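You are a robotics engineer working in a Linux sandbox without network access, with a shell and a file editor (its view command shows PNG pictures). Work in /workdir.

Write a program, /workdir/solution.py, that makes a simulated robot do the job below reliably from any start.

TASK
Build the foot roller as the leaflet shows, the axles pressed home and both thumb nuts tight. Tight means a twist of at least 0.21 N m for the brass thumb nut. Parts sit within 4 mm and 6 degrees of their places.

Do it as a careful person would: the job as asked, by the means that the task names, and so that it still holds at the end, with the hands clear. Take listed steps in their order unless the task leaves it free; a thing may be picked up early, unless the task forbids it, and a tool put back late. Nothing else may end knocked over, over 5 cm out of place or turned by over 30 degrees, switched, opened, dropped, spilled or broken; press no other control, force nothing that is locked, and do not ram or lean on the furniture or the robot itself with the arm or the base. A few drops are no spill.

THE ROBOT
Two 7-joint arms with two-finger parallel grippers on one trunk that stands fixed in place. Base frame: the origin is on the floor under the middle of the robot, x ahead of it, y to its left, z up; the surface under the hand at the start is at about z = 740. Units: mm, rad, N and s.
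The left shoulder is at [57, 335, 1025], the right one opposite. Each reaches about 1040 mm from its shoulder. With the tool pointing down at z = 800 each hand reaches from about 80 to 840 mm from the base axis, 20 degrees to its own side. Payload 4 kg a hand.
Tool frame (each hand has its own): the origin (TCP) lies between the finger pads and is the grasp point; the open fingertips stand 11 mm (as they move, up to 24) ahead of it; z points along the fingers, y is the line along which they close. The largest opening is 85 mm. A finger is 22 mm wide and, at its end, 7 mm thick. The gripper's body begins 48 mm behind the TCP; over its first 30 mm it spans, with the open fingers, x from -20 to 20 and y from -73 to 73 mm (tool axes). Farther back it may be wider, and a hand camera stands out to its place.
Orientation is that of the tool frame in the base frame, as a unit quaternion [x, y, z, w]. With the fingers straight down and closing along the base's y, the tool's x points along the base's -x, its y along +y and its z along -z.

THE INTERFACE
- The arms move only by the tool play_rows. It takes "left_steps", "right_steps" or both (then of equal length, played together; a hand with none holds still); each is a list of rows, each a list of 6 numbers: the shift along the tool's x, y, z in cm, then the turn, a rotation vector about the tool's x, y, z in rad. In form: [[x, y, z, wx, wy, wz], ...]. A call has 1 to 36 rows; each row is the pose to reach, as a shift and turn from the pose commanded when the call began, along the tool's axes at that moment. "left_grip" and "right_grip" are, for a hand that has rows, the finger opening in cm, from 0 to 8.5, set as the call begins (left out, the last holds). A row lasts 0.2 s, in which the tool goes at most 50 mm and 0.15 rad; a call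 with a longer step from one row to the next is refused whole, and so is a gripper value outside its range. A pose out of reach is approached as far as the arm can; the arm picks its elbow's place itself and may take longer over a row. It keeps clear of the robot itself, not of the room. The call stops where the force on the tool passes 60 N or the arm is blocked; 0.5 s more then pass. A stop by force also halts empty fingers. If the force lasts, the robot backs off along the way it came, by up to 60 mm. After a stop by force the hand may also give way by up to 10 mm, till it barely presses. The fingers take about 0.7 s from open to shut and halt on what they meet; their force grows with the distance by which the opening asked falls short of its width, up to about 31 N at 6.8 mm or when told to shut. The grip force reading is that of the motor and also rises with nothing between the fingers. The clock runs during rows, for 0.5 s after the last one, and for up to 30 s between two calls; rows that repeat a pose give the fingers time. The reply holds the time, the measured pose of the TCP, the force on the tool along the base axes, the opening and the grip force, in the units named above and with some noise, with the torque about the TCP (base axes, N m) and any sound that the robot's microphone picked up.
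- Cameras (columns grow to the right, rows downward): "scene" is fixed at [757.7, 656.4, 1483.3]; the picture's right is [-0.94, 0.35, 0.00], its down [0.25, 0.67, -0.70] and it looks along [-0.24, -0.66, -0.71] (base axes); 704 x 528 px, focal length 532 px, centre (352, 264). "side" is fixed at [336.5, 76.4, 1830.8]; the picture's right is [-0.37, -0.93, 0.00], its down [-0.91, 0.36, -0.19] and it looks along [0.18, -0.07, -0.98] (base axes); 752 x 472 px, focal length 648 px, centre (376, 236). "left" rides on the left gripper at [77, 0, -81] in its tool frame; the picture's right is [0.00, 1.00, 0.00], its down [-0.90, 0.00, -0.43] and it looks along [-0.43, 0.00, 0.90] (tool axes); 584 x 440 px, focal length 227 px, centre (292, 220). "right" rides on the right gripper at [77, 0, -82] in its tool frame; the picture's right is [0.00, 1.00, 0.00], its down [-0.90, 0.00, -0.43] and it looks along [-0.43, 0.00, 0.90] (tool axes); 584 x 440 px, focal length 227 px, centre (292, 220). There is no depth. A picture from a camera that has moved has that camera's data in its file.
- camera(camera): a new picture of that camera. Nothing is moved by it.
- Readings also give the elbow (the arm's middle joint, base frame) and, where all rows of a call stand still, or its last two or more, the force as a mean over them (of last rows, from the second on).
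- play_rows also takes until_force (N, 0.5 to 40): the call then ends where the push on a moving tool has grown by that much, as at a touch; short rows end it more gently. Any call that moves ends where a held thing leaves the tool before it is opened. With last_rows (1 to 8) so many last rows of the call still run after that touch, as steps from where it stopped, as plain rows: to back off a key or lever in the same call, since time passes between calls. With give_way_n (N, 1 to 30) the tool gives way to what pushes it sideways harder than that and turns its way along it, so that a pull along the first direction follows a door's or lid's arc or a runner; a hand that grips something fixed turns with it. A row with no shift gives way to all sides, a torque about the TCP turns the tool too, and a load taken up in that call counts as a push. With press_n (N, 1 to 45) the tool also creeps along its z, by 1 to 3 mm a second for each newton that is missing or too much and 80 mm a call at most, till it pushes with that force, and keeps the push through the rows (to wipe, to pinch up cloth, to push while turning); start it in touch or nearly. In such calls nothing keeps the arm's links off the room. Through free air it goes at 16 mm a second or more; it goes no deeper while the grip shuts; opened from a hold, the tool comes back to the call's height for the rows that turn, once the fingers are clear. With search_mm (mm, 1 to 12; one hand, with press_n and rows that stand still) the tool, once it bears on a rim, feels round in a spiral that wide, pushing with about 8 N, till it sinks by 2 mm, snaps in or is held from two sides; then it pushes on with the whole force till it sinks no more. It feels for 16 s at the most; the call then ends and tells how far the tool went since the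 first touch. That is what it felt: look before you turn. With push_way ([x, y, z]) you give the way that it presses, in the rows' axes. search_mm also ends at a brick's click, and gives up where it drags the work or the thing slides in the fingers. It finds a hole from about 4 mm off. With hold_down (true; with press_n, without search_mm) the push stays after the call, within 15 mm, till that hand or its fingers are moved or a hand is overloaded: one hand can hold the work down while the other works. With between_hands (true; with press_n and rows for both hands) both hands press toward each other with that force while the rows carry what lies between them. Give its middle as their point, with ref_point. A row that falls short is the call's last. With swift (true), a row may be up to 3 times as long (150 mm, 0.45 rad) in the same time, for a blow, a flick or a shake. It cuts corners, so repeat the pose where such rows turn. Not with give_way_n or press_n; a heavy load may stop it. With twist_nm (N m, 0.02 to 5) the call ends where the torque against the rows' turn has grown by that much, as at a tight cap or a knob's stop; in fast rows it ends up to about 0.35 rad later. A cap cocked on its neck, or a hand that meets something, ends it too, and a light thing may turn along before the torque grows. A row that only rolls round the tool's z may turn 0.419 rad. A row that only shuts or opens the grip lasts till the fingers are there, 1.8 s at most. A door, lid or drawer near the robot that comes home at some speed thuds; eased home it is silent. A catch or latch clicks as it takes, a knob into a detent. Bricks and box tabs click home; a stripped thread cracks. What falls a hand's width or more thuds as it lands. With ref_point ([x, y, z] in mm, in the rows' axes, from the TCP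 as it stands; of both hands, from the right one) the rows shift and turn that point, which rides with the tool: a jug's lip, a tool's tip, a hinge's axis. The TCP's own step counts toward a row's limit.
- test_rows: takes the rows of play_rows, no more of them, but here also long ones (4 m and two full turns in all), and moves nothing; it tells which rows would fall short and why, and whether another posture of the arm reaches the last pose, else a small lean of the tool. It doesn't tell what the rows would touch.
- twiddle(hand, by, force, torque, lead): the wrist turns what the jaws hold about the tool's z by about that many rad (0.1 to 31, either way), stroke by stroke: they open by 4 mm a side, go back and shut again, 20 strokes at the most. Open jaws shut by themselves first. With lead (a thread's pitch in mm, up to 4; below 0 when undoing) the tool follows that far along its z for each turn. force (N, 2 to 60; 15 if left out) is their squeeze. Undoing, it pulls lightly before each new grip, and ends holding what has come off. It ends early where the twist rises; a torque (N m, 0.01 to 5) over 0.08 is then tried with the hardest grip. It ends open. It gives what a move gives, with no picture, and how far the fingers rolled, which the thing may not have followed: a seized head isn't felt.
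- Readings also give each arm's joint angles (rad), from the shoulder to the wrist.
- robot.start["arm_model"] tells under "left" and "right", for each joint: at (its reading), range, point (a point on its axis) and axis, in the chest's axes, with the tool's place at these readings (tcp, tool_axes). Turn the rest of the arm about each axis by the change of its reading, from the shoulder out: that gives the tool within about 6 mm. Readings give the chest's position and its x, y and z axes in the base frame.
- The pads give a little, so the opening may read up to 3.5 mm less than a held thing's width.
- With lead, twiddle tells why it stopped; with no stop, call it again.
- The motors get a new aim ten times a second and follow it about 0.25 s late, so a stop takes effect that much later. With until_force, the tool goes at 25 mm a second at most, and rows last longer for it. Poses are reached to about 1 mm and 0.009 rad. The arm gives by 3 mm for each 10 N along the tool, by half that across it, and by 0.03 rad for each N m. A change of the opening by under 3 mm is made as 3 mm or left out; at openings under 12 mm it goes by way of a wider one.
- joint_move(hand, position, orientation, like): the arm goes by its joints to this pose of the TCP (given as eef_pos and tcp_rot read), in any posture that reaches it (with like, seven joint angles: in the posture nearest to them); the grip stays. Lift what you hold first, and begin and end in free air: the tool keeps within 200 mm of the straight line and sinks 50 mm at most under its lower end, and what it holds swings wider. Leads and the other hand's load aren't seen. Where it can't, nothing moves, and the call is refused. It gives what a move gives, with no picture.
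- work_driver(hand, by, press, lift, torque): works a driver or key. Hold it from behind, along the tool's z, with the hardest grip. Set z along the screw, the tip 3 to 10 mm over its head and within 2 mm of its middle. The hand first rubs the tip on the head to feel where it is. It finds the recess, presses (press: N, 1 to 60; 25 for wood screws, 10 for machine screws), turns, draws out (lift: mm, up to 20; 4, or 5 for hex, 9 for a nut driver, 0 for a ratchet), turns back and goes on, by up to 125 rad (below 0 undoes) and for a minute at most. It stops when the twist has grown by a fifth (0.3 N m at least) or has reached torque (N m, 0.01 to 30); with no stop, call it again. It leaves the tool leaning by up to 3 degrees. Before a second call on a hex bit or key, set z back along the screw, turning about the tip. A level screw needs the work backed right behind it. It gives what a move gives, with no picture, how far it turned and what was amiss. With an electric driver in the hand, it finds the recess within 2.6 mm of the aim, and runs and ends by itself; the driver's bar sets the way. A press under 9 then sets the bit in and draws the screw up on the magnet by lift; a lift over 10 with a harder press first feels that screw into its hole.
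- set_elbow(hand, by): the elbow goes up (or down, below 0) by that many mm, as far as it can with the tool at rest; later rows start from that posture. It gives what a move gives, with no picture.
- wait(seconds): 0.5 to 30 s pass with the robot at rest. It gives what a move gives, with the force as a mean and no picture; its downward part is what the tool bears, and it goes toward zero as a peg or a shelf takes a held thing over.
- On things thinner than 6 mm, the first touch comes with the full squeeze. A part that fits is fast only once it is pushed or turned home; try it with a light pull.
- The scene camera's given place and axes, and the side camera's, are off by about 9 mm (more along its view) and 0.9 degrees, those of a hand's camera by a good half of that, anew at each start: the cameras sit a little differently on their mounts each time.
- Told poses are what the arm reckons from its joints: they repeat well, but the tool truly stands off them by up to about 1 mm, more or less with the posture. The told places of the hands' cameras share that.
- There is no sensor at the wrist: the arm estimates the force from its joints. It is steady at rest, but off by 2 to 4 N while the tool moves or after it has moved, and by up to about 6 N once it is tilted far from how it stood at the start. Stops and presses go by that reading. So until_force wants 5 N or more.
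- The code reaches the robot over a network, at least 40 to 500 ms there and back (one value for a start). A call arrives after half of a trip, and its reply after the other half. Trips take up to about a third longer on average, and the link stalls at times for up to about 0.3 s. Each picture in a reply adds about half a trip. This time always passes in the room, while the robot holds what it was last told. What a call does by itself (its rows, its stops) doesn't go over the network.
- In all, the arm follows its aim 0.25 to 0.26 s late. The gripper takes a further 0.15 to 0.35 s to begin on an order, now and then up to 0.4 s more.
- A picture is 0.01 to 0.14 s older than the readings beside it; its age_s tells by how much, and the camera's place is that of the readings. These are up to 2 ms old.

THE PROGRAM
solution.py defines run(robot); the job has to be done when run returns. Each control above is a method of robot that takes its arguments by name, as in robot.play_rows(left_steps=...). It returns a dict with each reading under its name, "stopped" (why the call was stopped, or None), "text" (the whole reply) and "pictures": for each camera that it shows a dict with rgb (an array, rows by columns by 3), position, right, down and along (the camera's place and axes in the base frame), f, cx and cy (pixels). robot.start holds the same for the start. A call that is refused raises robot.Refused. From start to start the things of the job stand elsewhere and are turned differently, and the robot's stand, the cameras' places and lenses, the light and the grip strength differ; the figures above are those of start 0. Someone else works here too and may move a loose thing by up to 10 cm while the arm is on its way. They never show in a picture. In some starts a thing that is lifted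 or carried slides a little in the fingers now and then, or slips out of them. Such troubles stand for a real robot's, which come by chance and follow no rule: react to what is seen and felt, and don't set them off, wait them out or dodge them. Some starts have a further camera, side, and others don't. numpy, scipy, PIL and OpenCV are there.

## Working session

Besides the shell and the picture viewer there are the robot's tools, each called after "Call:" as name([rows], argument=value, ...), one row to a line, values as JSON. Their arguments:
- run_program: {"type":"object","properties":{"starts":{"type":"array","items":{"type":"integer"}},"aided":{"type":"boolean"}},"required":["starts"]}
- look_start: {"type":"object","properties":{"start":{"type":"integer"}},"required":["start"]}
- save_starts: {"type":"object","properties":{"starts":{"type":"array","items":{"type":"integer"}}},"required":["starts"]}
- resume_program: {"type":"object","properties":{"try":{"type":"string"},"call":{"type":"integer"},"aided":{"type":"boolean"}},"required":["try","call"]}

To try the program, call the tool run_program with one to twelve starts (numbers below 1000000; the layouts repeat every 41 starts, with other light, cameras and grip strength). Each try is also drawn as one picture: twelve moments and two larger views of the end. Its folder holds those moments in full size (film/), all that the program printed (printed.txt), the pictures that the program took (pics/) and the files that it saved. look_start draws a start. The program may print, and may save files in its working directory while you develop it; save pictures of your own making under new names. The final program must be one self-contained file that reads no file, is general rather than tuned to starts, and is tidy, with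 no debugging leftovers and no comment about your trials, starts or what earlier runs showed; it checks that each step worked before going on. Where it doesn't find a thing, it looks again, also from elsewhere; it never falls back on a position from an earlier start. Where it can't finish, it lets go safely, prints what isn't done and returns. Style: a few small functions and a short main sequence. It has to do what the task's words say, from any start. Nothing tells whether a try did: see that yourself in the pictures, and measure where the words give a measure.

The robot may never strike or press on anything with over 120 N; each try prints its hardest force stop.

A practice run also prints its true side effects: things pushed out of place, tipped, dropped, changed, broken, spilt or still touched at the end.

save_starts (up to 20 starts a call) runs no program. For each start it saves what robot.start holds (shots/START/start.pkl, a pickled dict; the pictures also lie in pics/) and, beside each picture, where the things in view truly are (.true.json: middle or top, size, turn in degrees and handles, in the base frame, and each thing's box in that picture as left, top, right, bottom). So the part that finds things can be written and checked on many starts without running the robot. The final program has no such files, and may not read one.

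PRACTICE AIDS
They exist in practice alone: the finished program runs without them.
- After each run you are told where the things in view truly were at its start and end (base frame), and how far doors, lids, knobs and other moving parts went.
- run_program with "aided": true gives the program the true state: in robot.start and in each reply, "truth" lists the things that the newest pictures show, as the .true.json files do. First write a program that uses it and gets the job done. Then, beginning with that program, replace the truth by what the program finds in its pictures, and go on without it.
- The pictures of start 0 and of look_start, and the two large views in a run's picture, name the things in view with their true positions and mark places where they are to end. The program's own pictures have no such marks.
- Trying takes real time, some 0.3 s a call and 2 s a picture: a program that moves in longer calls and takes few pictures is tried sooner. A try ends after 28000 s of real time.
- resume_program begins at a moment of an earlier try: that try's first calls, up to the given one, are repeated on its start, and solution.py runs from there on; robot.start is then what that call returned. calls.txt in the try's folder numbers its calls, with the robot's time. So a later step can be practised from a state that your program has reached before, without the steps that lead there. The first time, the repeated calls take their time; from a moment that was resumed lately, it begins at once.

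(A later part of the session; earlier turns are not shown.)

Call:
run_program(starts=[45,53,54,58,60,64,70,73,74,78,79,80])

```text
start 45: the program ran to its end; ended at 1154 s after 501 calls; force stops 0; side effects: none; picture: runs/027_start45/film.png
truly, at the start (base frame, mm): foot roller frame middle [573.0, -46.0, 817.0], turned -76.0 degrees; wooden side bar middle [435.0, 88.0, 748.0], turned -105.0 degrees; pale ribbed roller middle [521.0, 362.0, 767.0], turned -57.0 degrees; pale ribbed roller middle [671.0, 128.0, 767.0], turned -73.0 degrees; pale ribbed roller middle [566.0, 257.0, 767.0], turned 3.0 degrees; pale ribbed roller middle [509.0, 510.0, 767.0], turned -50.0 degrees; dark knobbed roller middle [703.0, 65.0, 767.0], turned -179.0 degrees; dark knobbed roller middle [390.0, 331.0, 767.0], turned -131.0 degrees; dark knobbed roller middle [447.0, 450.0, 767.0], turned -23.0 degrees; dark knobbed roller middle [589.0, 197.0, 767.0], turned -110.0 degrees; red fluted roller middle [549.0, -244.0, 758.0], turned 41.0 degrees; red fluted roller middle [423.0, -281.0, 758.0], turned 160.0 degrees; red fluted roller middle [423.0, -114.0, 758.0], turned 131.0 degrees; steel axle middle [669.0, -182.0, 812.0], turned -180.0 degrees; steel axle middle [669.0, -232.0, 812.0], turned -180.0 degrees; steel axle middle [670.0, -282.0, 812.0], turned -180.0 degrees
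truly, at the end (base frame, mm): foot roller frame middle [581.0, -47.0, 817.0], turned -77.0 degrees; wooden side bar middle [582.0, -47.0, 875.0], turned -77.0 degrees; pale ribbed roller middle [602.0, -139.0, 785.0], turned -124.0 degrees; pale ribbed roller middle [560.0, 44.0, 785.0], turned -105.0 degrees; pale ribbed roller middle [603.0, -139.0, 839.0], turned -12.0 degrees; pale ribbed roller middle [560.0, 45.0, 839.0], turned -103.0 degrees; dark knobbed roller middle [591.0, -94.0, 785.0], turned 156.0 degrees; dark knobbed roller middle [591.0, -93.0, 839.0], turned -35.0 degrees; dark knobbed roller middle [570.0, -1.0, 839.0], turned -100.0 degrees; dark knobbed roller middle [570.0, -2.0, 785.0], turned -162.0 degrees; red fluted roller middle [581.0, -47.0, 847.0], turned 124.0 degrees; red fluted roller middle [581.0, -47.0, 812.0], turned -122.0 degrees; red fluted roller middle [581.0, -47.0, 776.0], turned 108.0 degrees; steel axle middle [592.0, -93.0, 813.0], turned -125.0 degrees; steel axle middle [570.0, -2.0, 813.0], turned -127.0 degrees; steel axle middle [581.0, -47.0, 813.0], turned -157.0 degrees
The nut on seat -2 is down on the bar and tight: the twist at the wrist rose to the torque asked for.
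Trouble: the nut slipped out of the right hand.
The nut on seat 2 is down on the bar and tight: the twist at the wrist rose to the torque asked for.
The foot roller is built.

start 53: the program ran to its end; ended at 1542 s after 697 calls; force stops 0; side effects: none; picture: runs/027_start53/film.png
truly, at the start (base frame, mm): foot roller frame middle [603.0, 58.0, 817.0], turned 76.0 degrees; wooden side bar middle [462.0, 148.0, 748.0], turned -101.0 degrees; pale ribbed roller middle [633.0, 289.0, 767.0], turned -70.0 degrees; pale ribbed roller middle [520.0, 439.0, 767.0], turned 168.0 degrees; pale ribbed roller middle [576.0, 353.0, 767.0], turned 138.0 degrees; pale ribbed roller middle [503.0, 383.0, 767.0], turned 57.0 degrees; dark knobbed roller middle [750.0, 192.0, 767.0], turned -128.0 degrees; dark knobbed roller middle [721.0, 315.0, 767.0], turned 51.0 degrees; dark knobbed roller middle [698.0, 250.0, 767.0], turned -167.0 degrees; dark knobbed roller middle [543.0, 166.0, 767.0], turned -152.0 degrees; red fluted roller middle [516.0, -265.0, 758.0], turned 101.0 degrees; red fluted roller middle [651.0, -126.0, 758.0], turned -102.0 degrees; red fluted roller middle [714.0, -384.0, 758.0], turned -46.0 degrees; steel axle middle [630.0, -249.0, 812.0], turned 166.0 degrees; steel axle middle [618.0, -297.0, 812.0], turned 166.0 degrees; steel axle middle [606.0, -346.0, 812.0], turned 166.0 degrees
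truly, at the end (base frame, mm): foot roller frame middle [606.0, 46.0, 817.0], turned 76.0 degrees; wooden side bar middle [607.0, 46.0, 875.0], turned -104.0 degrees; pale ribbed roller middle [583.0, -46.0, 839.0], turned -135.0 degrees; pale ribbed roller middle [629.0, 137.0, 839.0], turned 90.0 degrees; pale ribbed roller middle [583.0, -45.0, 785.0], turned 82.0 degrees; pale ribbed roller middle [629.0, 137.0, 785.0], turned 47.0 degrees; dark knobbed roller middle [618.0, 91.0, 839.0], turned 165.0 degrees; dark knobbed roller middle [596.0, 1.0, 785.0], turned -142.0 degrees; dark knobbed roller middle [596.0, 1.0, 839.0], turned -127.0 degrees; dark knobbed roller middle [618.0, 91.0, 785.0], turned 79.0 degrees; red fluted roller middle [606.0, 46.0, 812.0], turned 159.0 degrees; red fluted roller middle [607.0, 46.0, 776.0], turned -49.0 degrees; red fluted roller middle [607.0, 46.0, 847.0], turned 42.0 degrees; steel axle middle [617.0, 92.0, 813.0], turned 173.0 degrees; steel axle middle [606.0, 46.0, 813.0], turned -147.0 degrees; steel axle middle [595.0, 0.0, 813.0], turned -145.0 degrees
Trouble: the axle slipped out of the right hand.
Trouble: the dark slipped out of the left hand.
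Trouble: the dark is not where it was.
Trouble: the bar does not go onto its seat.
Trouble: the bar has shifted in the fingers.
The nut on seat -2 is down on the bar and tight: the twist at the wrist rose to the torque asked for.
The nut on seat 2 is down on the bar and tight: the twist at the wrist rose to the torque asked for.
The foot roller is built.

start 54: the program ran to its end; ended at 1183 s after 534 calls; force stops 0; side effects: none; picture: runs/027_start54/film.png
truly, at the start (base frame, mm): foot roller frame middle [636.0, -141.0, 817.0], turned -90.0 degrees; wooden side bar middle [519.0, -39.0, 748.0], turned -85.0 degrees; pale ribbed roller middle [530.0, 207.0, 767.0], turned 90.0 degrees; pale ribbed roller middle [477.0, 270.0, 767.0], turned -123.0 degrees; pale ribbed roller middle [612.0, 278.0, 767.0], turned -161.0 degrees; pale ribbed roller middle [725.0, 316.0, 767.0], turned 44.0 degrees; dark knobbed roller middle [719.0, -236.0, 767.0], turned 137.0 degrees; dark knobbed roller middle [458.0, 169.0, 767.0], turned 157.0 degrees; dark knobbed roller middle [714.0, 47.0, 767.0], turned -125.0 degrees; dark knobbed roller middle [696.0, 112.0, 767.0], turned -115.0 degrees; red fluted roller middle [487.0, -241.0, 758.0], turned 3.0 degrees; red fluted roller middle [742.0, -320.0, 758.0], turned 162.0 degrees; red fluted roller middle [479.0, -442.0, 758.0], turned 73.0 degrees; steel axle middle [665.0, -346.0, 812.0], turned 173.0 degrees; steel axle middle [659.0, -396.0, 812.0], turned 173.0 degrees; steel axle middle [653.0, -445.0, 812.0], turned 173.0 degrees
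truly, at the end (base frame, mm): foot roller frame middle [638.0, -106.0, 817.0], turned -90.0 degrees; wooden side bar middle [639.0, -107.0, 875.0], turned -90.0 degrees; pale ribbed roller middle [639.0, -200.0, 785.0], turned 92.0 degrees; pale ribbed roller middle [639.0, -200.0, 839.0], turned -125.0 degrees; pale ribbed roller middle [638.0, -11.0, 839.0], turned 169.0 degrees; pale ribbed roller middle [638.0, -12.0, 785.0], turned -13.0 degrees; dark knobbed roller middle [638.0, -152.0, 785.0], turned -139.0 degrees; dark knobbed roller middle [638.0, -152.0, 839.0], turned -179.0 degrees; dark knobbed roller middle [639.0, -59.0, 785.0], turned 175.0 degrees; dark knobbed roller middle [639.0, -59.0, 839.0], turned -165.0 degrees; red fluted roller middle [638.0, -106.0, 812.0], turned 78.0 degrees; red fluted roller middle [639.0, -105.0, 847.0], turned -122.0 degrees; red fluted roller middle [638.0, -106.0, 776.0], turned -123.0 degrees; steel axle middle [638.0, -153.0, 813.0], turned -127.0 degrees; steel axle middle [638.0, -59.0, 813.0], turned -128.0 degrees; steel axle middle [638.0, -106.0, 813.0], turned -158.0 degrees
Trouble: the pale is not where it was.
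Trouble: the red slipped out of the right hand.
The nut on seat -2 is down on the bar and tight: the twist at the wrist rose to the torque asked for.
The nut on seat 2 is down on the bar and tight: the twist at the wrist rose to the torque asked for.
The foot roller is built.

start 58: the program ran to its end; ended at 1056 s after 684 calls; force stops 0; side effects: none; picture: runs/027_start58/film.png
truly, at the start (base frame, mm): foot roller frame middle [600.0, -152.0, 817.0], turned 67.0 degrees; wooden side bar middle [500.0, -118.0, 748.0], turned 74.0 degrees; pale ribbed roller middle [697.0, 84.0, 767.0], turned 143.0 degrees; pale ribbed roller middle [389.0, -78.0, 767.0], turned -69.0 degrees; pale ribbed roller middle [514.0, 125.0, 767.0], turned 92.0 degrees; pale ribbed roller middle [429.0, 117.0, 767.0], turned 154.0 degrees; dark knobbed roller middle [745.0, -226.0, 767.0], turned -121.0 degrees; dark knobbed roller middle [435.0, -25.0, 767.0], turned 169.0 degrees; dark knobbed roller middle [750.0, -1.0, 767.0], turned -136.0 degrees; dark knobbed roller middle [563.0, 48.0, 767.0], turned -173.0 degrees; red fluted roller middle [482.0, -411.0, 758.0], turned -122.0 degrees; red fluted roller middle [347.0, -242.0, 758.0], turned -158.0 degrees; red fluted roller middle [703.0, -452.0, 758.0], turned 155.0 degrees; steel axle middle [577.0, -410.0, 812.0], turned 168.0 degrees; steel axle middle [567.0, -459.0, 812.0], turned 168.0 degrees; steel axle middle [556.0, -508.0, 812.0], turned 168.0 degrees
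truly, at the end (base frame, mm): foot roller frame middle [602.0, -152.0, 817.0], turned 67.0 degrees; wooden side bar middle [500.0, -118.0, 748.0], turned 74.0 degrees; pale ribbed roller middle [638.0, -65.0, 785.0], turned 156.0 degrees; pale ribbed roller middle [181.0, -90.0, 63.0], turned -145.0 degrees; pale ribbed roller middle [566.0, -238.0, 839.0], turned 100.0 degrees; pale ribbed roller middle [566.0, -239.0, 785.0], turned 130.0 degrees; dark knobbed roller middle [745.0, -226.0, 767.0], turned -121.0 degrees; dark knobbed roller middle [435.0, -25.0, 767.0], turned 169.0 degrees; dark knobbed roller middle [750.0, -1.0, 767.0], turned -136.0 degrees; dark knobbed roller middle [563.0, 48.0, 767.0], turned -173.0 degrees; red fluted roller middle [481.0, -412.0, 758.0], turned -121.0 degrees; red fluted roller middle [347.0, -242.0, 758.0], turned -158.0 degrees; red fluted roller middle [703.0, -452.0, 758.0], turned 155.0 degrees; steel axle middle [584.0, -195.0, 813.0], turned -159.0 degrees; steel axle middle [620.0, -109.0, 813.0], turned -142.0 degrees; steel axle middle [602.0, -152.0, 813.0], turned 167.0 degrees
Trouble: the axle slipped out of the right hand.
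Trouble: the fingers did not shut on the axle.
Trouble: the pale slipped out of the right hand.
Trouble: no such part is in sight.
Trouble: no such part is in sight.
Trouble: no such part is in sight.
Trouble: no such part is in sight.
Trouble: no such part is in sight.
Trouble: no such part is in sight.
Trouble: no such part is in sight.
Trouble: no such part is in sight.
Trouble: no such part is in sight.
Trouble: no such part is in sight.
Trouble: no such part is in sight.
Trouble: no such part is in sight.
Stopped after too many attempts. Not done: pale on seat 2 is missing; dark on seat -1 is missing; dark on seat 1 is missing; red on seat 0 is missing; bar on seat 0 is missing; nut on seat -2 is missing; nut on seat 2 is missing.

start 60: the program ran to its end; ended at 1238 s after 574 calls; force stops 0; side effects: none; picture: runs/027_start60/film.png
truly, at the start (base frame, mm): foot roller frame middle [505.0, 34.0, 817.0], turned -81.0 degrees; wooden side bar middle [393.0, -63.0, 748.0], turned -92.0 degrees; pale ribbed roller middle [724.0, 187.0, 767.0], turned 175.0 degrees; pale ribbed roller middle [647.0, 336.0, 767.0], turned -148.0 degrees; pale ribbed roller middle [477.0, 254.0, 767.0], turned 3.0 degrees; pale ribbed roller middle [649.0, 265.0, 767.0], turned 12.0 degrees; dark knobbed roller middle [665.0, 124.0, 767.0], turned 13.0 degrees; dark knobbed roller middle [518.0, 321.0, 767.0], turned -145.0 degrees; dark knobbed roller middle [439.0, 476.0, 767.0], turned -51.0 degrees; dark knobbed roller middle [399.0, 190.0, 767.0], turned -14.0 degrees; red fluted roller middle [797.0, -268.0, 758.0], turned 84.0 degrees; red fluted roller middle [627.0, -9.0, 758.0], turned 172.0 degrees; red fluted roller middle [526.0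, -357.0, 758.0], turned -147.0 degrees; steel axle middle [618.0, -223.0, 812.0], turned 177.0 degrees; steel axle middle [616.0, -273.0, 812.0], turned 177.0 degrees; steel axle middle [614.0, -323.0, 812.0], turned 177.0 degrees
truly, at the end (base frame, mm): foot roller frame middle [506.0, 40.0, 817.0], turned -82.0 degrees; wooden side bar middle [507.0, 39.0, 875.0], turned 98.0 degrees; pale ribbed roller middle [494.0, 133.0, 839.0], turned 144.0 degrees; pale ribbed roller middle [519.0, -53.0, 839.0], turned 174.0 degrees; pale ribbed roller middle [519.0, -53.0, 785.0], turned -33.0 degrees; pale ribbed roller middle [494.0, 134.0, 785.0], turned -22.0 degrees; dark knobbed roller middle [512.0, -7.0, 839.0], turned -32.0 degrees; dark knobbed roller middle [512.0, -7.0, 785.0], turned 148.0 degrees; dark knobbed roller middle [499.0, 87.0, 839.0], turned -146.0 degrees; dark knobbed roller middle [500.0, 86.0, 785.0], turned 15.0 degrees; red fluted roller middle [506.0, 41.0, 847.0], turned 160.0 degrees; red fluted roller middle [506.0, 40.0, 776.0], turned 126.0 degrees; red fluted roller middle [506.0, 41.0, 812.0], turned -59.0 degrees; steel axle middle [513.0, -6.0, 813.0], turned -130.0 degrees; steel axle middle [500.0, 87.0, 813.0], turned -133.0 degrees; steel axle middle [506.0, 40.0, 813.0], turned -146.0 degrees
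Trouble: the dark slipped out of the left hand.
Trouble: the bar has shifted in the fingers.
Trouble: the bar has shifted in the fingers.
The nut on seat -2 is down on the bar and tight: the twist at the wrist rose to the torque asked for.
The nut on seat 2 is down on the bar and tight: the twist at the wrist rose to the torque asked for.
The foot roller is built.

start 64: the program ran to its end; ended at 1379 s after 538 calls; force stops 0; side effects: none; picture: runs/027_start64/film.png
truly, at the start (base frame, mm): foot roller frame middle [455.0, -69.0, 817.0], turned 64.0 degrees; wooden side bar middle [318.0, -25.0, 748.0], turned -86.0 degrees; pale ribbed roller middle [354.0, 367.0, 767.0], turned 109.0 degrees; pale ribbed roller middle [357.0, 153.0, 767.0], turned 153.0 degrees; pale ribbed roller middle [439.0, 254.0, 767.0], turned -57.0 degrees; pale ribbed roller middle [283.0, 297.0, 767.0], turned 132.0 degrees; dark knobbed roller middle [602.0, -87.0, 767.0], turned -70.0 degrees; dark knobbed roller middle [459.0, 182.0, 767.0], turned -165.0 degrees; dark knobbed roller middle [548.0, 183.0, 767.0], turned -127.0 degrees; dark knobbed roller middle [293.0, 159.0, 767.0], turned -146.0 degrees; red fluted roller middle [610.0, -230.0, 758.0], turned -173.0 degrees; red fluted roller middle [412.0, -317.0, 758.0], turned -135.0 degrees; red fluted roller middle [394.0, -411.0, 758.0], turned -136.0 degrees; steel axle middle [550.0, -259.0, 812.0], turned -178.0 degrees; steel axle middle [551.0, -309.0, 812.0], turned -178.0 degrees; steel axle middle [552.0, -359.0, 812.0], turned -178.0 degrees
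truly, at the end (base frame, mm): foot roller frame middle [461.0, -65.0, 817.0], turned 63.0 degrees; wooden side bar middle [461.0, -66.0, 875.0], turned -116.0 degrees; pale ribbed roller middle [502.0, 20.0, 785.0], turned 22.0 degrees; pale ribbed roller middle [419.0, -149.0, 785.0], turned 128.0 degrees; pale ribbed roller middle [419.0, -149.0, 839.0], turned -83.0 degrees; pale ribbed roller middle [503.0, 20.0, 839.0], turned 61.0 degrees; dark knobbed roller middle [482.0, -23.0, 839.0], turned 50.0 degrees; dark knobbed roller middle [440.0, -108.0, 839.0], turned 120.0 degrees; dark knobbed roller middle [482.0, -23.0, 785.0], turned 150.0 degrees; dark knobbed roller middle [439.0, -107.0, 785.0], turned 144.0 degrees; red fluted roller middle [460.0, -64.0, 776.0], turned -118.0 degrees; red fluted roller middle [461.0, -65.0, 812.0], turned -78.0 degrees; red fluted roller middle [461.0, -66.0, 847.0], turned -74.0 degrees; steel axle middle [482.0, -23.0, 813.0], turned -154.0 degrees; steel axle middle [461.0, -65.0, 813.0], turned -149.0 degrees; steel axle middle [440.0, -107.0, 813.0], turned -143.0 degrees
Trouble: the dark slipped out of the left hand.
The nut on seat -2 is down on the bar and tight: the twist at the wrist rose to the torque asked for.
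The nut on seat 2 is down on the bar and tight: the twist at the wrist rose to the torque asked for.
The foot roller is built.

start 70: the program ran to its end; ended at 1447 s after 534 calls; force stops 0; side effects: none; picture: runs/027_start70/film.png
truly, at the start (base frame, mm): foot roller frame middle [712.0, 89.0, 817.0], turned 179.0 degrees; wooden side bar middle [399.0, 45.0, 748.0], turned 100.0 degrees; pale ribbed roller middle [526.0, 505.0, 767.0], turned -60.0 degrees; pale ribbed roller middle [679.0, 353.0, 767.0], turned -97.0 degrees; pale ribbed roller middle [555.0, 300.0, 767.0], turned 88.0 degrees; pale ribbed roller middle [480.0, 214.0, 767.0], turned -150.0 degrees; dark knobbed roller middle [485.0, 413.0, 767.0], turned -5.0 degrees; dark knobbed roller middle [388.0, 246.0, 767.0], turned -43.0 degrees; dark knobbed roller middle [390.0, 433.0, 767.0], turned 102.0 degrees; dark knobbed roller middle [630.0, 512.0, 767.0], turned -64.0 degrees; red fluted roller middle [509.0, -100.0, 758.0], turned 134.0 degrees; red fluted roller middle [567.0, 208.0, 758.0], turned 48.0 degrees; red fluted roller middle [669.0, -23.0, 758.0], turned -36.0 degrees; steel axle middle [681.0, -95.0, 812.0], turned -175.0 degrees; steel axle middle [685.0, -145.0, 812.0], turned -175.0 degrees; steel axle middle [690.0, -195.0, 812.0], turned -175.0 degrees
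truly, at the end (base frame, mm): foot roller frame middle [553.0, 100.0, 817.0], turned 178.0 degrees; wooden side bar middle [553.0, 100.0, 875.0], turned 178.0 degrees; pale ribbed roller middle [646.0, 96.0, 785.0], turned -43.0 degrees; pale ribbed roller middle [459.0, 104.0, 839.0], turned -131.0 degrees; pale ribbed roller middle [647.0, 96.0, 839.0], turned 121.0 degrees; pale ribbed roller middle [459.0, 103.0, 785.0], turned -171.0 degrees; dark knobbed roller middle [506.0, 102.0, 839.0], turned -37.0 degrees; dark knobbed roller middle [506.0, 102.0, 785.0], turned -41.0 degrees; dark knobbed roller middle [599.0, 98.0, 839.0], turned 7.0 degrees; dark knobbed roller middle [599.0, 97.0, 785.0], turned -78.0 degrees; red fluted roller middle [553.0, 100.0, 847.0], turned 159.0 degrees; red fluted roller middle [553.0, 100.0, 812.0], turned 57.0 degrees; red fluted roller middle [553.0, 99.0, 776.0], turned 0.0 degrees; steel axle middle [600.0, 98.0, 813.0], turned -159.0 degrees; steel axle middle [553.0, 100.0, 813.0], turned -159.0 degrees; steel axle middle [506.0, 101.0, 813.0], turned -156.0 degrees
Trouble: a nut does not get tight: it turns too hard, or the strokes slip, at about 0.07 N m.
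The nut on seat 2 is down on the bar and tight: the hardest grip slips on it.
The nut on seat -2 is down on the bar and tight: it turns too hard, or the strokes slip, at about 0.38 N m.
The foot roller is built.

start 73: the program ran to its end; ended at 2052 s after 801 calls; force stops 0; side effects: none; picture: runs/027_start73/film.png
truly, at the start (base frame, mm): foot roller frame middle [559.0, 89.0, 817.0], turned -80.0 degrees; wooden side bar middle [407.0, 184.0, 748.0], turned 120.0 degrees; pale ribbed roller middle [597.0, 407.0, 767.0], turned -107.0 degrees; pale ribbed roller middle [340.0, 470.0, 767.0], turned 33.0 degrees; pale ribbed roller middle [456.0, 441.0, 767.0], turned -55.0 degrees; pale ribbed roller middle [365.0, 401.0, 767.0], turned 0.0 degrees; dark knobbed roller middle [626.0, 121.0, 767.0], turned -28.0 degrees; dark knobbed roller middle [588.0, 315.0, 767.0], turned 139.0 degrees; dark knobbed roller middle [629.0, 220.0, 767.0], turned -78.0 degrees; dark knobbed roller middle [493.0, 315.0, 767.0], turned -162.0 degrees; red fluted roller middle [627.0, -170.0, 758.0], turned 176.0 degrees; red fluted roller middle [490.0, -27.0, 758.0], turned -9.0 degrees; red fluted roller middle [709.0, 107.0, 758.0], turned -171.0 degrees; steel axle middle [700.0, -136.0, 812.0], turned -170.0 degrees; steel axle middle [709.0, -186.0, 812.0], turned -170.0 degrees; steel axle middle [717.0, -235.0, 812.0], turned -170.0 degrees
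truly, at the end (base frame, mm): foot roller frame middle [564.0, 85.0, 817.0], turned -81.0 degrees; wooden side bar middle [564.0, 85.0, 875.0], turned -80.0 degrees; pale ribbed roller middle [579.0, -8.0, 785.0], turned -158.0 degrees; pale ribbed roller middle [579.0, -8.0, 839.0], turned -29.0 degrees; pale ribbed roller middle [550.0, 178.0, 839.0], turned -103.0 degrees; pale ribbed roller middle [549.0, 178.0, 785.0], turned -57.0 degrees; dark knobbed roller middle [571.0, 39.0, 839.0], turned -66.0 degrees; dark knobbed roller middle [556.0, 133.0, 839.0], turned 77.0 degrees; dark knobbed roller middle [571.0, 40.0, 785.0], turned -151.0 degrees; dark knobbed roller middle [557.0, 133.0, 785.0], turned 134.0 degrees; red fluted roller middle [564.0, 86.0, 847.0], turned -117.0 degrees; red fluted roller middle [564.0, 86.0, 776.0], turned -31.0 degrees; red fluted roller middle [563.0, 85.0, 812.0], turned 126.0 degrees; steel axle middle [571.0, 39.0, 813.0], turned -108.0 degrees; steel axle middle [557.0, 132.0, 813.0], turned 53.0 degrees; steel axle middle [564.0, 85.0, 813.0], turned -139.0 degrees
Trouble: the axle slipped out of the right hand.
Trouble: the fingers did not shut on the axle.
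Trouble: the fingers did not shut on the axle.
Trouble: the fingers did not shut on the axle.
Trouble: the pale is not where it was.
The nut on seat -2 is down on the bar and tight: the twist at the wrist rose to the torque asked for.
Trouble: a nut does not get tight: the grip shut on nothing.
Trouble: a nut does not get tight: the grip shut on nothing.
The nut on seat 2 is down on the bar and tight: the hardest grip slips on it.
The foot roller is built.

start 74: the program ran to its end; ended at 1877 s after 734 calls; force stops 0; side effects: none; picture: runs/027_start74/film.png
truly, at the start (base frame, mm): foot roller frame middle [565.0, -85.0, 817.0], turned -82.0 degrees; wooden side bar middle [461.0, -100.0, 748.0], turned -75.0 degrees; pale ribbed roller middle [493.0, 115.0, 767.0], turned 28.0 degrees; pale ribbed roller middle [697.0, 104.0, 767.0], turned -171.0 degrees; pale ribbed roller middle [683.0, -104.0, 767.0], turned -38.0 degrees; pale ribbed roller middle [413.0, 241.0, 767.0], turned -85.0 degrees; dark knobbed roller middle [536.0, 258.0, 767.0], turned -146.0 degrees; dark knobbed roller middle [644.0, 235.0, 767.0], turned -47.0 degrees; dark knobbed roller middle [363.0, 307.0, 767.0], turned -52.0 degrees; dark knobbed roller middle [419.0, 92.0, 767.0], turned -100.0 degrees; red fluted roller middle [671.0, -418.0, 758.0], turned -160.0 degrees; red fluted roller middle [575.0, -258.0, 758.0], turned 138.0 degrees; red fluted roller middle [868.0, -326.0, 758.0], turned -17.0 degrees; steel axle middle [708.0, -300.0, 812.0], turned -172.0 degrees; steel axle middle [715.0, -349.0, 812.0], turned -172.0 degrees; steel axle middle [723.0, -399.0, 812.0], turned -172.0 degrees
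truly, at the end (base frame, mm): foot roller frame middle [568.0, -83.0, 817.0], turned -83.0 degrees; wooden side bar middle [568.0, -83.0, 875.0], turned -83.0 degrees; pale ribbed roller middle [557.0, 10.0, 785.0], turned 5.0 degrees; pale ribbed roller middle [579.0, -176.0, 839.0], turned 178.0 degrees; pale ribbed roller middle [579.0, -176.0, 785.0], turned -80.0 degrees; pale ribbed roller middle [557.0, 11.0, 839.0], turned -107.0 degrees; dark knobbed roller middle [574.0, -130.0, 785.0], turned 144.0 degrees; dark knobbed roller middle [562.0, -36.0, 785.0], turned -99.0 degrees; dark knobbed roller middle [562.0, -35.0, 839.0], turned -113.0 degrees; dark knobbed roller middle [574.0, -130.0, 839.0], turned -145.0 degrees; red fluted roller middle [568.0, -82.0, 776.0], turned -60.0 degrees; red fluted roller middle [568.0, -82.0, 812.0], turned -87.0 degrees; red fluted roller middle [569.0, -82.0, 847.0], turned 68.0 degrees; steel axle middle [574.0, -129.0, 813.0], turned -90.0 degrees; steel axle middle [562.0, -36.0, 813.0], turned -98.0 degrees; steel axle middle [568.0, -83.0, 813.0], turned -141.0 degrees
Trouble: the axle slipped out of the right hand.
Trouble: the fingers did not shut on the axle.
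Trouble: the fingers did not shut on the axle.
Trouble: the bar slipped out of the right hand.
Trouble: the fingers have lost the nut.
The nut on seat -2 is down on the bar and tight: the hardest grip slips on it.
The nut on seat 2 is down on the bar and tight: the hardest grip slips on it.
The foot roller is built.

start 78: the program ran to its end; ended at 1593 s after 675 calls; force stops 0; side effects: none; picture: runs/027_start78/film.png
truly, at the start (base frame, mm): foot roller frame middle [630.0, -76.0, 817.0], turned -154.0 degrees; wooden side bar middle [328.0, -123.0, 748.0], turned 97.0 degrees; pale ribbed roller middle [486.0, 122.0, 767.0], turned 122.0 degrees; pale ribbed roller middle [424.0, 295.0, 767.0], turned -143.0 degrees; pale ribbed roller middle [443.0, 49.0, 767.0], turned 91.0 degrees; pale ribbed roller middle [352.0, 178.0, 767.0], turned 118.0 degrees; dark knobbed roller middle [578.0, 45.0, 767.0], turned -176.0 degrees; dark knobbed roller middle [278.0, 167.0, 767.0], turned 142.0 degrees; dark knobbed roller middle [505.0, 236.0, 767.0], turned 120.0 degrees; dark knobbed roller middle [403.0, 393.0, 767.0], turned 178.0 degrees; red fluted roller middle [416.0, -476.0, 758.0], turned 175.0 degrees; red fluted roller middle [485.0, -251.0, 758.0], turned 11.0 degrees; red fluted roller middle [353.0, -303.0, 758.0], turned -58.0 degrees; steel axle middle [583.0, -265.0, 812.0], turned -176.0 degrees; steel axle middle [586.0, -315.0, 812.0], turned -176.0 degrees; steel axle middle [589.0, -365.0, 812.0], turned -176.0 degrees
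truly, at the end (base frame, mm): foot roller frame middle [491.0, -152.0, 817.0], turned -154.0 degrees; wooden side bar middle [492.0, -153.0, 875.0], turned 26.0 degrees; pale ribbed roller middle [406.0, -193.0, 785.0], turned 89.0 degrees; pale ribbed roller middle [575.0, -112.0, 839.0], turned -87.0 degrees; pale ribbed roller middle [405.0, -194.0, 839.0], turned 59.0 degrees; pale ribbed roller middle [576.0, -111.0, 785.0], turned 105.0 degrees; dark knobbed roller middle [449.0, -173.0, 785.0], turned -117.0 degrees; dark knobbed roller middle [532.0, -132.0, 839.0], turned 13.0 degrees; dark knobbed roller middle [449.0, -173.0, 839.0], turned 141.0 degrees; dark knobbed roller middle [533.0, -131.0, 785.0], turned -123.0 degrees; red fluted roller middle [490.0, -152.0, 812.0], turned -140.0 degrees; red fluted roller middle [491.0, -153.0, 776.0], turned 90.0 degrees; red fluted roller middle [490.0, -152.0, 847.0], turned -48.0 degrees; steel axle middle [448.0, -173.0, 813.0], turned -132.0 degrees; steel axle middle [491.0, -152.0, 813.0], turned -154.0 degrees; steel axle middle [533.0, -132.0, 813.0], turned -145.0 degrees
Trouble: the axle slipped out of the right hand.
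Trouble: the bar slipped out of the right hand.
Trouble: the bar does not go onto its seat.
Trouble: the bar has shifted in the fingers.
The nut on seat -2 is down on the bar and tight: the twist at the wrist rose to the torque asked for.
The nut on seat 2 is down on the bar and tight: the twist at the wrist rose to the torque asked for.
The foot roller is built.

start 79: the program ran to its end; ended at 1272 s after 491 calls; force stops 0; side effects: none; picture: runs/027_start79/film.png
truly, at the start (base frame, mm): foot roller frame middle [489.0, -5.0, 817.0], turned -91.0 degrees; wooden side bar middle [400.0, -38.0, 748.0], turned -84.0 degrees; pale ribbed roller middle [626.0, 52.0, 767.0], turned 65.0 degrees; pale ribbed roller middle [376.0, 240.0, 767.0], turned -136.0 degrees; pale ribbed roller middle [610.0, 164.0, 767.0], turned -98.0 degrees; pale ribbed roller middle [336.0, 415.0, 767.0], turned -110.0 degrees; dark knobbed roller middle [437.0, 306.0, 767.0], turned 56.0 degrees; dark knobbed roller middle [324.0, 72.0, 767.0], turned -161.0 degrees; dark knobbed roller middle [578.0, 249.0, 767.0], turned -56.0 degrees; dark knobbed roller middle [580.0, -137.0, 767.0], turned -88.0 degrees; red fluted roller middle [364.0, -384.0, 758.0], turned 103.0 degrees; red fluted roller middle [342.0, -294.0, 758.0], turned -84.0 degrees; red fluted roller middle [415.0, -291.0, 758.0], turned 28.0 degrees; steel axle middle [594.0, -282.0, 812.0], turned -176.0 degrees; steel axle middle [598.0, -332.0, 812.0], turned -176.0 degrees; steel axle middle [601.0, -382.0, 812.0], turned -176.0 degrees
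truly, at the end (base frame, mm): foot roller frame middle [494.0, -4.0, 817.0], turned -91.0 degrees; wooden side bar middle [495.0, -5.0, 875.0], turned -91.0 degrees; pale ribbed roller middle [492.0, -99.0, 785.0], turned 86.0 degrees; pale ribbed roller middle [496.0, 90.0, 785.0], turned -175.0 degrees; pale ribbed roller middle [493.0, -98.0, 839.0], turned -125.0 degrees; pale ribbed roller middle [496.0, 90.0, 839.0], turned -169.0 degrees; dark knobbed roller middle [495.0, 43.0, 785.0], turned -15.0 degrees; dark knobbed roller middle [493.0, -51.0, 785.0], turned 161.0 degrees; dark knobbed roller middle [493.0, -51.0, 839.0], turned -117.0 degrees; dark knobbed roller middle [495.0, 43.0, 839.0], turned -122.0 degrees; red fluted roller middle [495.0, -5.0, 847.0], turned 176.0 degrees; red fluted roller middle [495.0, -4.0, 776.0], turned -11.0 degrees; red fluted roller middle [494.0, -4.0, 812.0], turned 105.0 degrees; steel axle middle [493.0, -51.0, 813.0], turned -134.0 degrees; steel axle middle [495.0, 43.0, 813.0], turned -120.0 degrees; steel axle middle [494.0, -4.0, 813.0], turned -132.0 degrees
Trouble: the bar has shifted in the fingers.
The nut on seat -2 is down on the bar and tight: the twist at the wrist rose to the torque asked for.
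The nut on seat 2 is down on the bar and tight: the twist at the wrist rose to the torque asked for.
The foot roller is built.

start 80: the program ran to its end; ended at 1223 s after 525 calls; force stops 0; side effects: none; picture: runs/027_start80/film.png
truly, at the start (base frame, mm): foot roller frame middle [566.0, -128.0, 817.0], turned -79.0 degrees; wooden side bar middle [463.0, -232.0, 748.0], turned -79.0 degrees; pale ribbed roller middle [635.0, -14.0, 767.0], turned 132.0 degrees; pale ribbed roller middle [405.0, -67.0, 767.0], turned 112.0 degrees; pale ribbed roller middle [485.0, 250.0, 767.0], turned -66.0 degrees; pale ribbed roller middle [494.0, 64.0, 767.0], turned 112.0 degrees; dark knobbed roller middle [624.0, 114.0, 767.0], turned -75.0 degrees; dark knobbed roller middle [570.0, 61.0, 767.0], turned -83.0 degrees; dark knobbed roller middle [340.0, 266.0, 767.0], turned -19.0 degrees; dark knobbed roller middle [705.0, -150.0, 767.0], turned 47.0 degrees; red fluted roller middle [578.0, -553.0, 758.0], turned 100.0 degrees; red fluted roller middle [605.0, -300.0, 758.0], turned -39.0 degrees; red fluted roller middle [770.0, -301.0, 758.0], turned -38.0 degrees; steel axle middle [722.0, -347.0, 812.0], turned -169.0 degrees; steel axle middle [732.0, -396.0, 812.0], turned -169.0 degrees; steel axle middle [741.0, -445.0, 812.0], turned -169.0 degrees
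truly, at the end (base frame, mm): foot roller frame middle [568.0, -123.0, 817.0], turned -82.0 degrees; wooden side bar middle [569.0, -124.0, 875.0], turned -82.0 degrees; pale ribbed roller middle [555.0, -30.0, 839.0], turned 167.0 degrees; pale ribbed roller middle [555.0, -30.0, 785.0], turned 124.0 degrees; pale ribbed roller middle [582.0, -217.0, 839.0], turned -64.0 degrees; pale ribbed roller middle [582.0, -217.0, 785.0], turned 20.0 degrees; dark knobbed roller middle [574.0, -169.0, 785.0], turned -170.0 degrees; dark knobbed roller middle [562.0, -77.0, 839.0], turned -30.0 degrees; dark knobbed roller middle [575.0, -169.0, 839.0], turned -131.0 degrees; dark knobbed roller middle [562.0, -76.0, 785.0], turned 123.0 degrees; red fluted roller middle [568.0, -123.0, 776.0], turned -143.0 degrees; red fluted roller middle [568.0, -123.0, 812.0], turned 85.0 degrees; red fluted roller middle [569.0, -123.0, 847.0], turned 44.0 degrees; steel axle middle [575.0, -170.0, 813.0], turned 104.0 degrees; steel axle middle [561.0, -77.0, 813.0], turned -95.0 degrees; steel axle middle [568.0, -123.0, 813.0], turned -141.0 degrees
Trouble: the axle slipped out of the right hand.
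The nut on seat -2 is down on the bar and tight: the twist at the wrist rose to the torque asked for.
The nut on seat 2 is down on the bar and tight: the twist at the wrist rose to the torque asked for.
The foot roller is built.
```

```bash
cd /workdir; stat -c '%n %y' runs/027_start*/printed.txt | cut -c1-60; for s in 70 73 74; do echo == $s; awk '{d=$2-p; p=$2; if($4=="twiddle") f=1; if(f) printf "%s:%.0f%s ", $1,d,($4=="twiddle"?"TW":substr($4,1,1))}' runs/027_start$s/calls.txt; echo; done; python3 - <<'EOF'
import cv2,numpy as np,glob
ims=[]
for s in (45,53,54,58,60,64,70,73,74,78,79,80):
    f=sorted(glob.glob(f'runs/027_start{s}/pics/*.png'))[-1]; im=cv2.resize(cv2.imread(f),(480,362)); cv2.putText(im,str(s),(4,24),0,.8,(0,255,255),2); ims.append(im)
cv2.imwrite('dev/v.jpg',np.vstack([np.hstack(ims[i:i+4]) for i in (0,4,8)]))
ims=[]
for s in (45,53,54,58,60,64,70,73,74,78,79,80):
    f=sorted(glob.glob(f'runs/027_start{s}/film/*.png'))[-1]; im=cv2.resize(cv2.imread(f),(480,300)); cv2.putText(im,str(s),(4,24),0,.8,(0,255,255),2); ims.append(im)
cv2.imwrite('dev/v2.jpg',np.vstack([np.hstack(ims[i:i+4]) for i in (0,4,8)]))
EOF
```

```text
runs/027_start45/printed.txt 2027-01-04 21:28:39.101800203 +
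runs/027_start53/printed.txt 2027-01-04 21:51:07.945857095 +
runs/027_start54/printed.txt 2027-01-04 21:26:10.385793930 +
runs/027_start58/printed.txt 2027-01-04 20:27:24.737645224 +
runs/027_start60/printed.txt 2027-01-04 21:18:01.541773311 +
runs/027_start64/printed.txt 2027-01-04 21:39:18.405827167 +
runs/027_start70/printed.txt 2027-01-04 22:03:06.909887419 +
runs/027_start73/printed.txt 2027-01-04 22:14:17.709142369 +
runs/027_start74/printed.txt 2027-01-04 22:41:10.350021619 +
runs/027_start78/printed.txt 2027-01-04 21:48:20.005850011 +
runs/027_start79/printed.txt 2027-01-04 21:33:10.969811670 +
runs/027_start80/printed.txt 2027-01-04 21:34:10.833814195 +
== 70
401:36TW 402:4p 403:1p 404:2p 405:1p 406:2p 407:1p 408:3p 409:3p 410:72TW 411:1p 412:68TW 413:2p 414:1p 415:2p 416:2p 417:4p 418:1p 419:4p 420:0c 421:3p 422:0c 423:2p 424:0c 425:2p 426:0c 427:3p 428:2p 429:1p 430:0c 431:2p 432:0c 433:2p 434:0c 435:2p 436:0c 437:5p 438:2p 439:2p 440:0c 441:2p 442:2p 443:4p 444:2p 445:1p 446:3p 447:1p 448:3p 449:1p 450:3p 451:1p 452:81TW 453:1p 454:61TW 455:1p 456:60TW 457:2p 458:1p 459:2p 460:2p 461:4p 462:1p 463:5p 464:2p 465:0c 466:2p 467:1p 468:5p 469:1p 470:3p 471:0c 472:2p 473:0c 474:2p 475:1p 476:0c 477:2p 478:2p 479:1p 480:3p 481:4p 482:1p 483:2p 484:3p 485:0c 486:2p 487:0c 488:2p 489:2p 490:0c 491:1p 492:2p 493:0c 494:1p 495:2p 496:2p 497:3p 498:1p 499:0c 500:1p 501:1p 502:0c 503:2p 504:1p 505:0c 506:2p 507:2p 508:47TW 509:2p 510:1p 511:2p 512:1p 513:2p 514:1p 515:3p 516:2p 517:63TW 518:1p 519:60TW 520:1p 521:42TW 522:1p 523:1p 524:2p 525:1p 526:2p 527:1p 528:2p 529:0c 530:2p 531:1p 532:5p 533:1p 534:4p 
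== 73
626:37TW 627:5p 628:1p 629:2p 630:1p 631:2p 632:1p 633:3p 634:1p 635:60TW 636:1p 637:60TW 638:1p 639:73TW 640:1p 641:1p 642:1p 643:1p 644:4p 645:1p 646:2p 647:0c 648:2p 649:1p 650:5p 651:1p 652:2p 653:0c 654:2p 655:0c 656:2p 657:2p 658:0c 659:2p 660:3p 661:1p 662:3p 663:4p 664:1p 665:3p 666:4p 667:4p 668:1p 669:0c 670:2p 671:0c 672:2p 673:2p 674:0c 675:3p 676:3p 677:1p 678:0c 679:2p 680:2p 681:2p 682:6p 683:1p 684:0c 685:2p 686:2p 687:0c 688:4p 689:1p 690:0c 691:2p 692:2p 693:38TW 694:4p 695:1p 696:2p 697:1p 698:2p 699:1p 700:3p 701:1p 702:48TW 703:1p 704:1p 705:2p 706:2p 707:4p 708:1p 709:5p 710:3p 711:0c 712:2p 713:0c 714:3p 715:0c 716:2p 717:0c 718:3p 719:2p 720:1p 721:0c 722:2p 723:0c 724:3p 725:0c 726:2p 727:0c 728:5p 729:3p 730:1p 731:0c 732:2p 733:2p 734:3p 735:1p 736:2p 737:1p 738:2p 739:1p 740:3p 741:1p 742:2p 743:8TW 744:1p 745:1p 746:2p 747:2p 748:3p 749:1p 750:3p 751:0c 752:3p 753:0c 754:3p 755:0c 756:2p 757:0c 758:3p 759:1p 760:1p 761:0c 762:2p 763:0c 764:3p 765:1p 766:0c 767:2p 768:0c 769:6p 770:4p 771:1p 772:0c 773:2p 774:2p 775:4p 776:1p 777:2p 778:1p 779:2p 780:1p 781:3p 782:1p 783:65TW 784:1p 785:66TW 786:1p 787:71TW 788:1p 789:1p 790:2p 791:2p 792:3p 793:1p 794:5p 795:2p 796:0c 797:2p 798:1p 799:5p 800:1p 801:3p 
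== 74
608:37TW 609:4p 610:1p 611:2p 612:1p 613:2p 614:1p 615:3p 616:2p 617:1TW 618:2p 619:1p 620:1p 621:2p 622:2p 623:4p 624:1p 625:5p 626:1p 627:0c 628:3p 629:0c 630:3p 631:0c 632:3p 633:0c 634:2p 635:2p 636:1p 637:0c 638:2p 639:0c 640:3p 641:0c 642:2p 643:0c 644:5p 645:3p 646:1p 647:0c 648:2p 649:2p 650:4p 651:1p 652:2p 653:1p 654:2p 655:1p 656:3p 657:2p 658:1p 659:65TW 660:1p 661:80TW 662:1p 663:61TW 664:1p 665:74TW 666:2p 667:1p 668:2p 669:1p 670:4p 671:1p 672:5p 673:2p 674:0c 675:2p 676:1p 677:5p 678:1p 679:2p 680:0c 681:2p 682:0c 683:2p 684:1p 685:0c 686:1p 687:3p 688:0c 689:2p 690:2p 691:2p 692:2p 693:0c 694:2p 695:1p 696:0c 697:2p 698:4p 699:3p 700:1p 701:0c 702:2p 703:2p 704:37TW 705:4p 706:1p 707:1p 708:1p 709:2p 710:1p 711:3p 712:1p 713:2p 714:73TW 715:1p 716:59TW 717:1p 718:69TW 719:1p 720:73TW 721:1p 722:1p 723:1p 724:1p 725:3p 726:1p 727:5p 728:2p 729:0c 730:3p 731:1p 732:5p 733:1p 734:4p 
```

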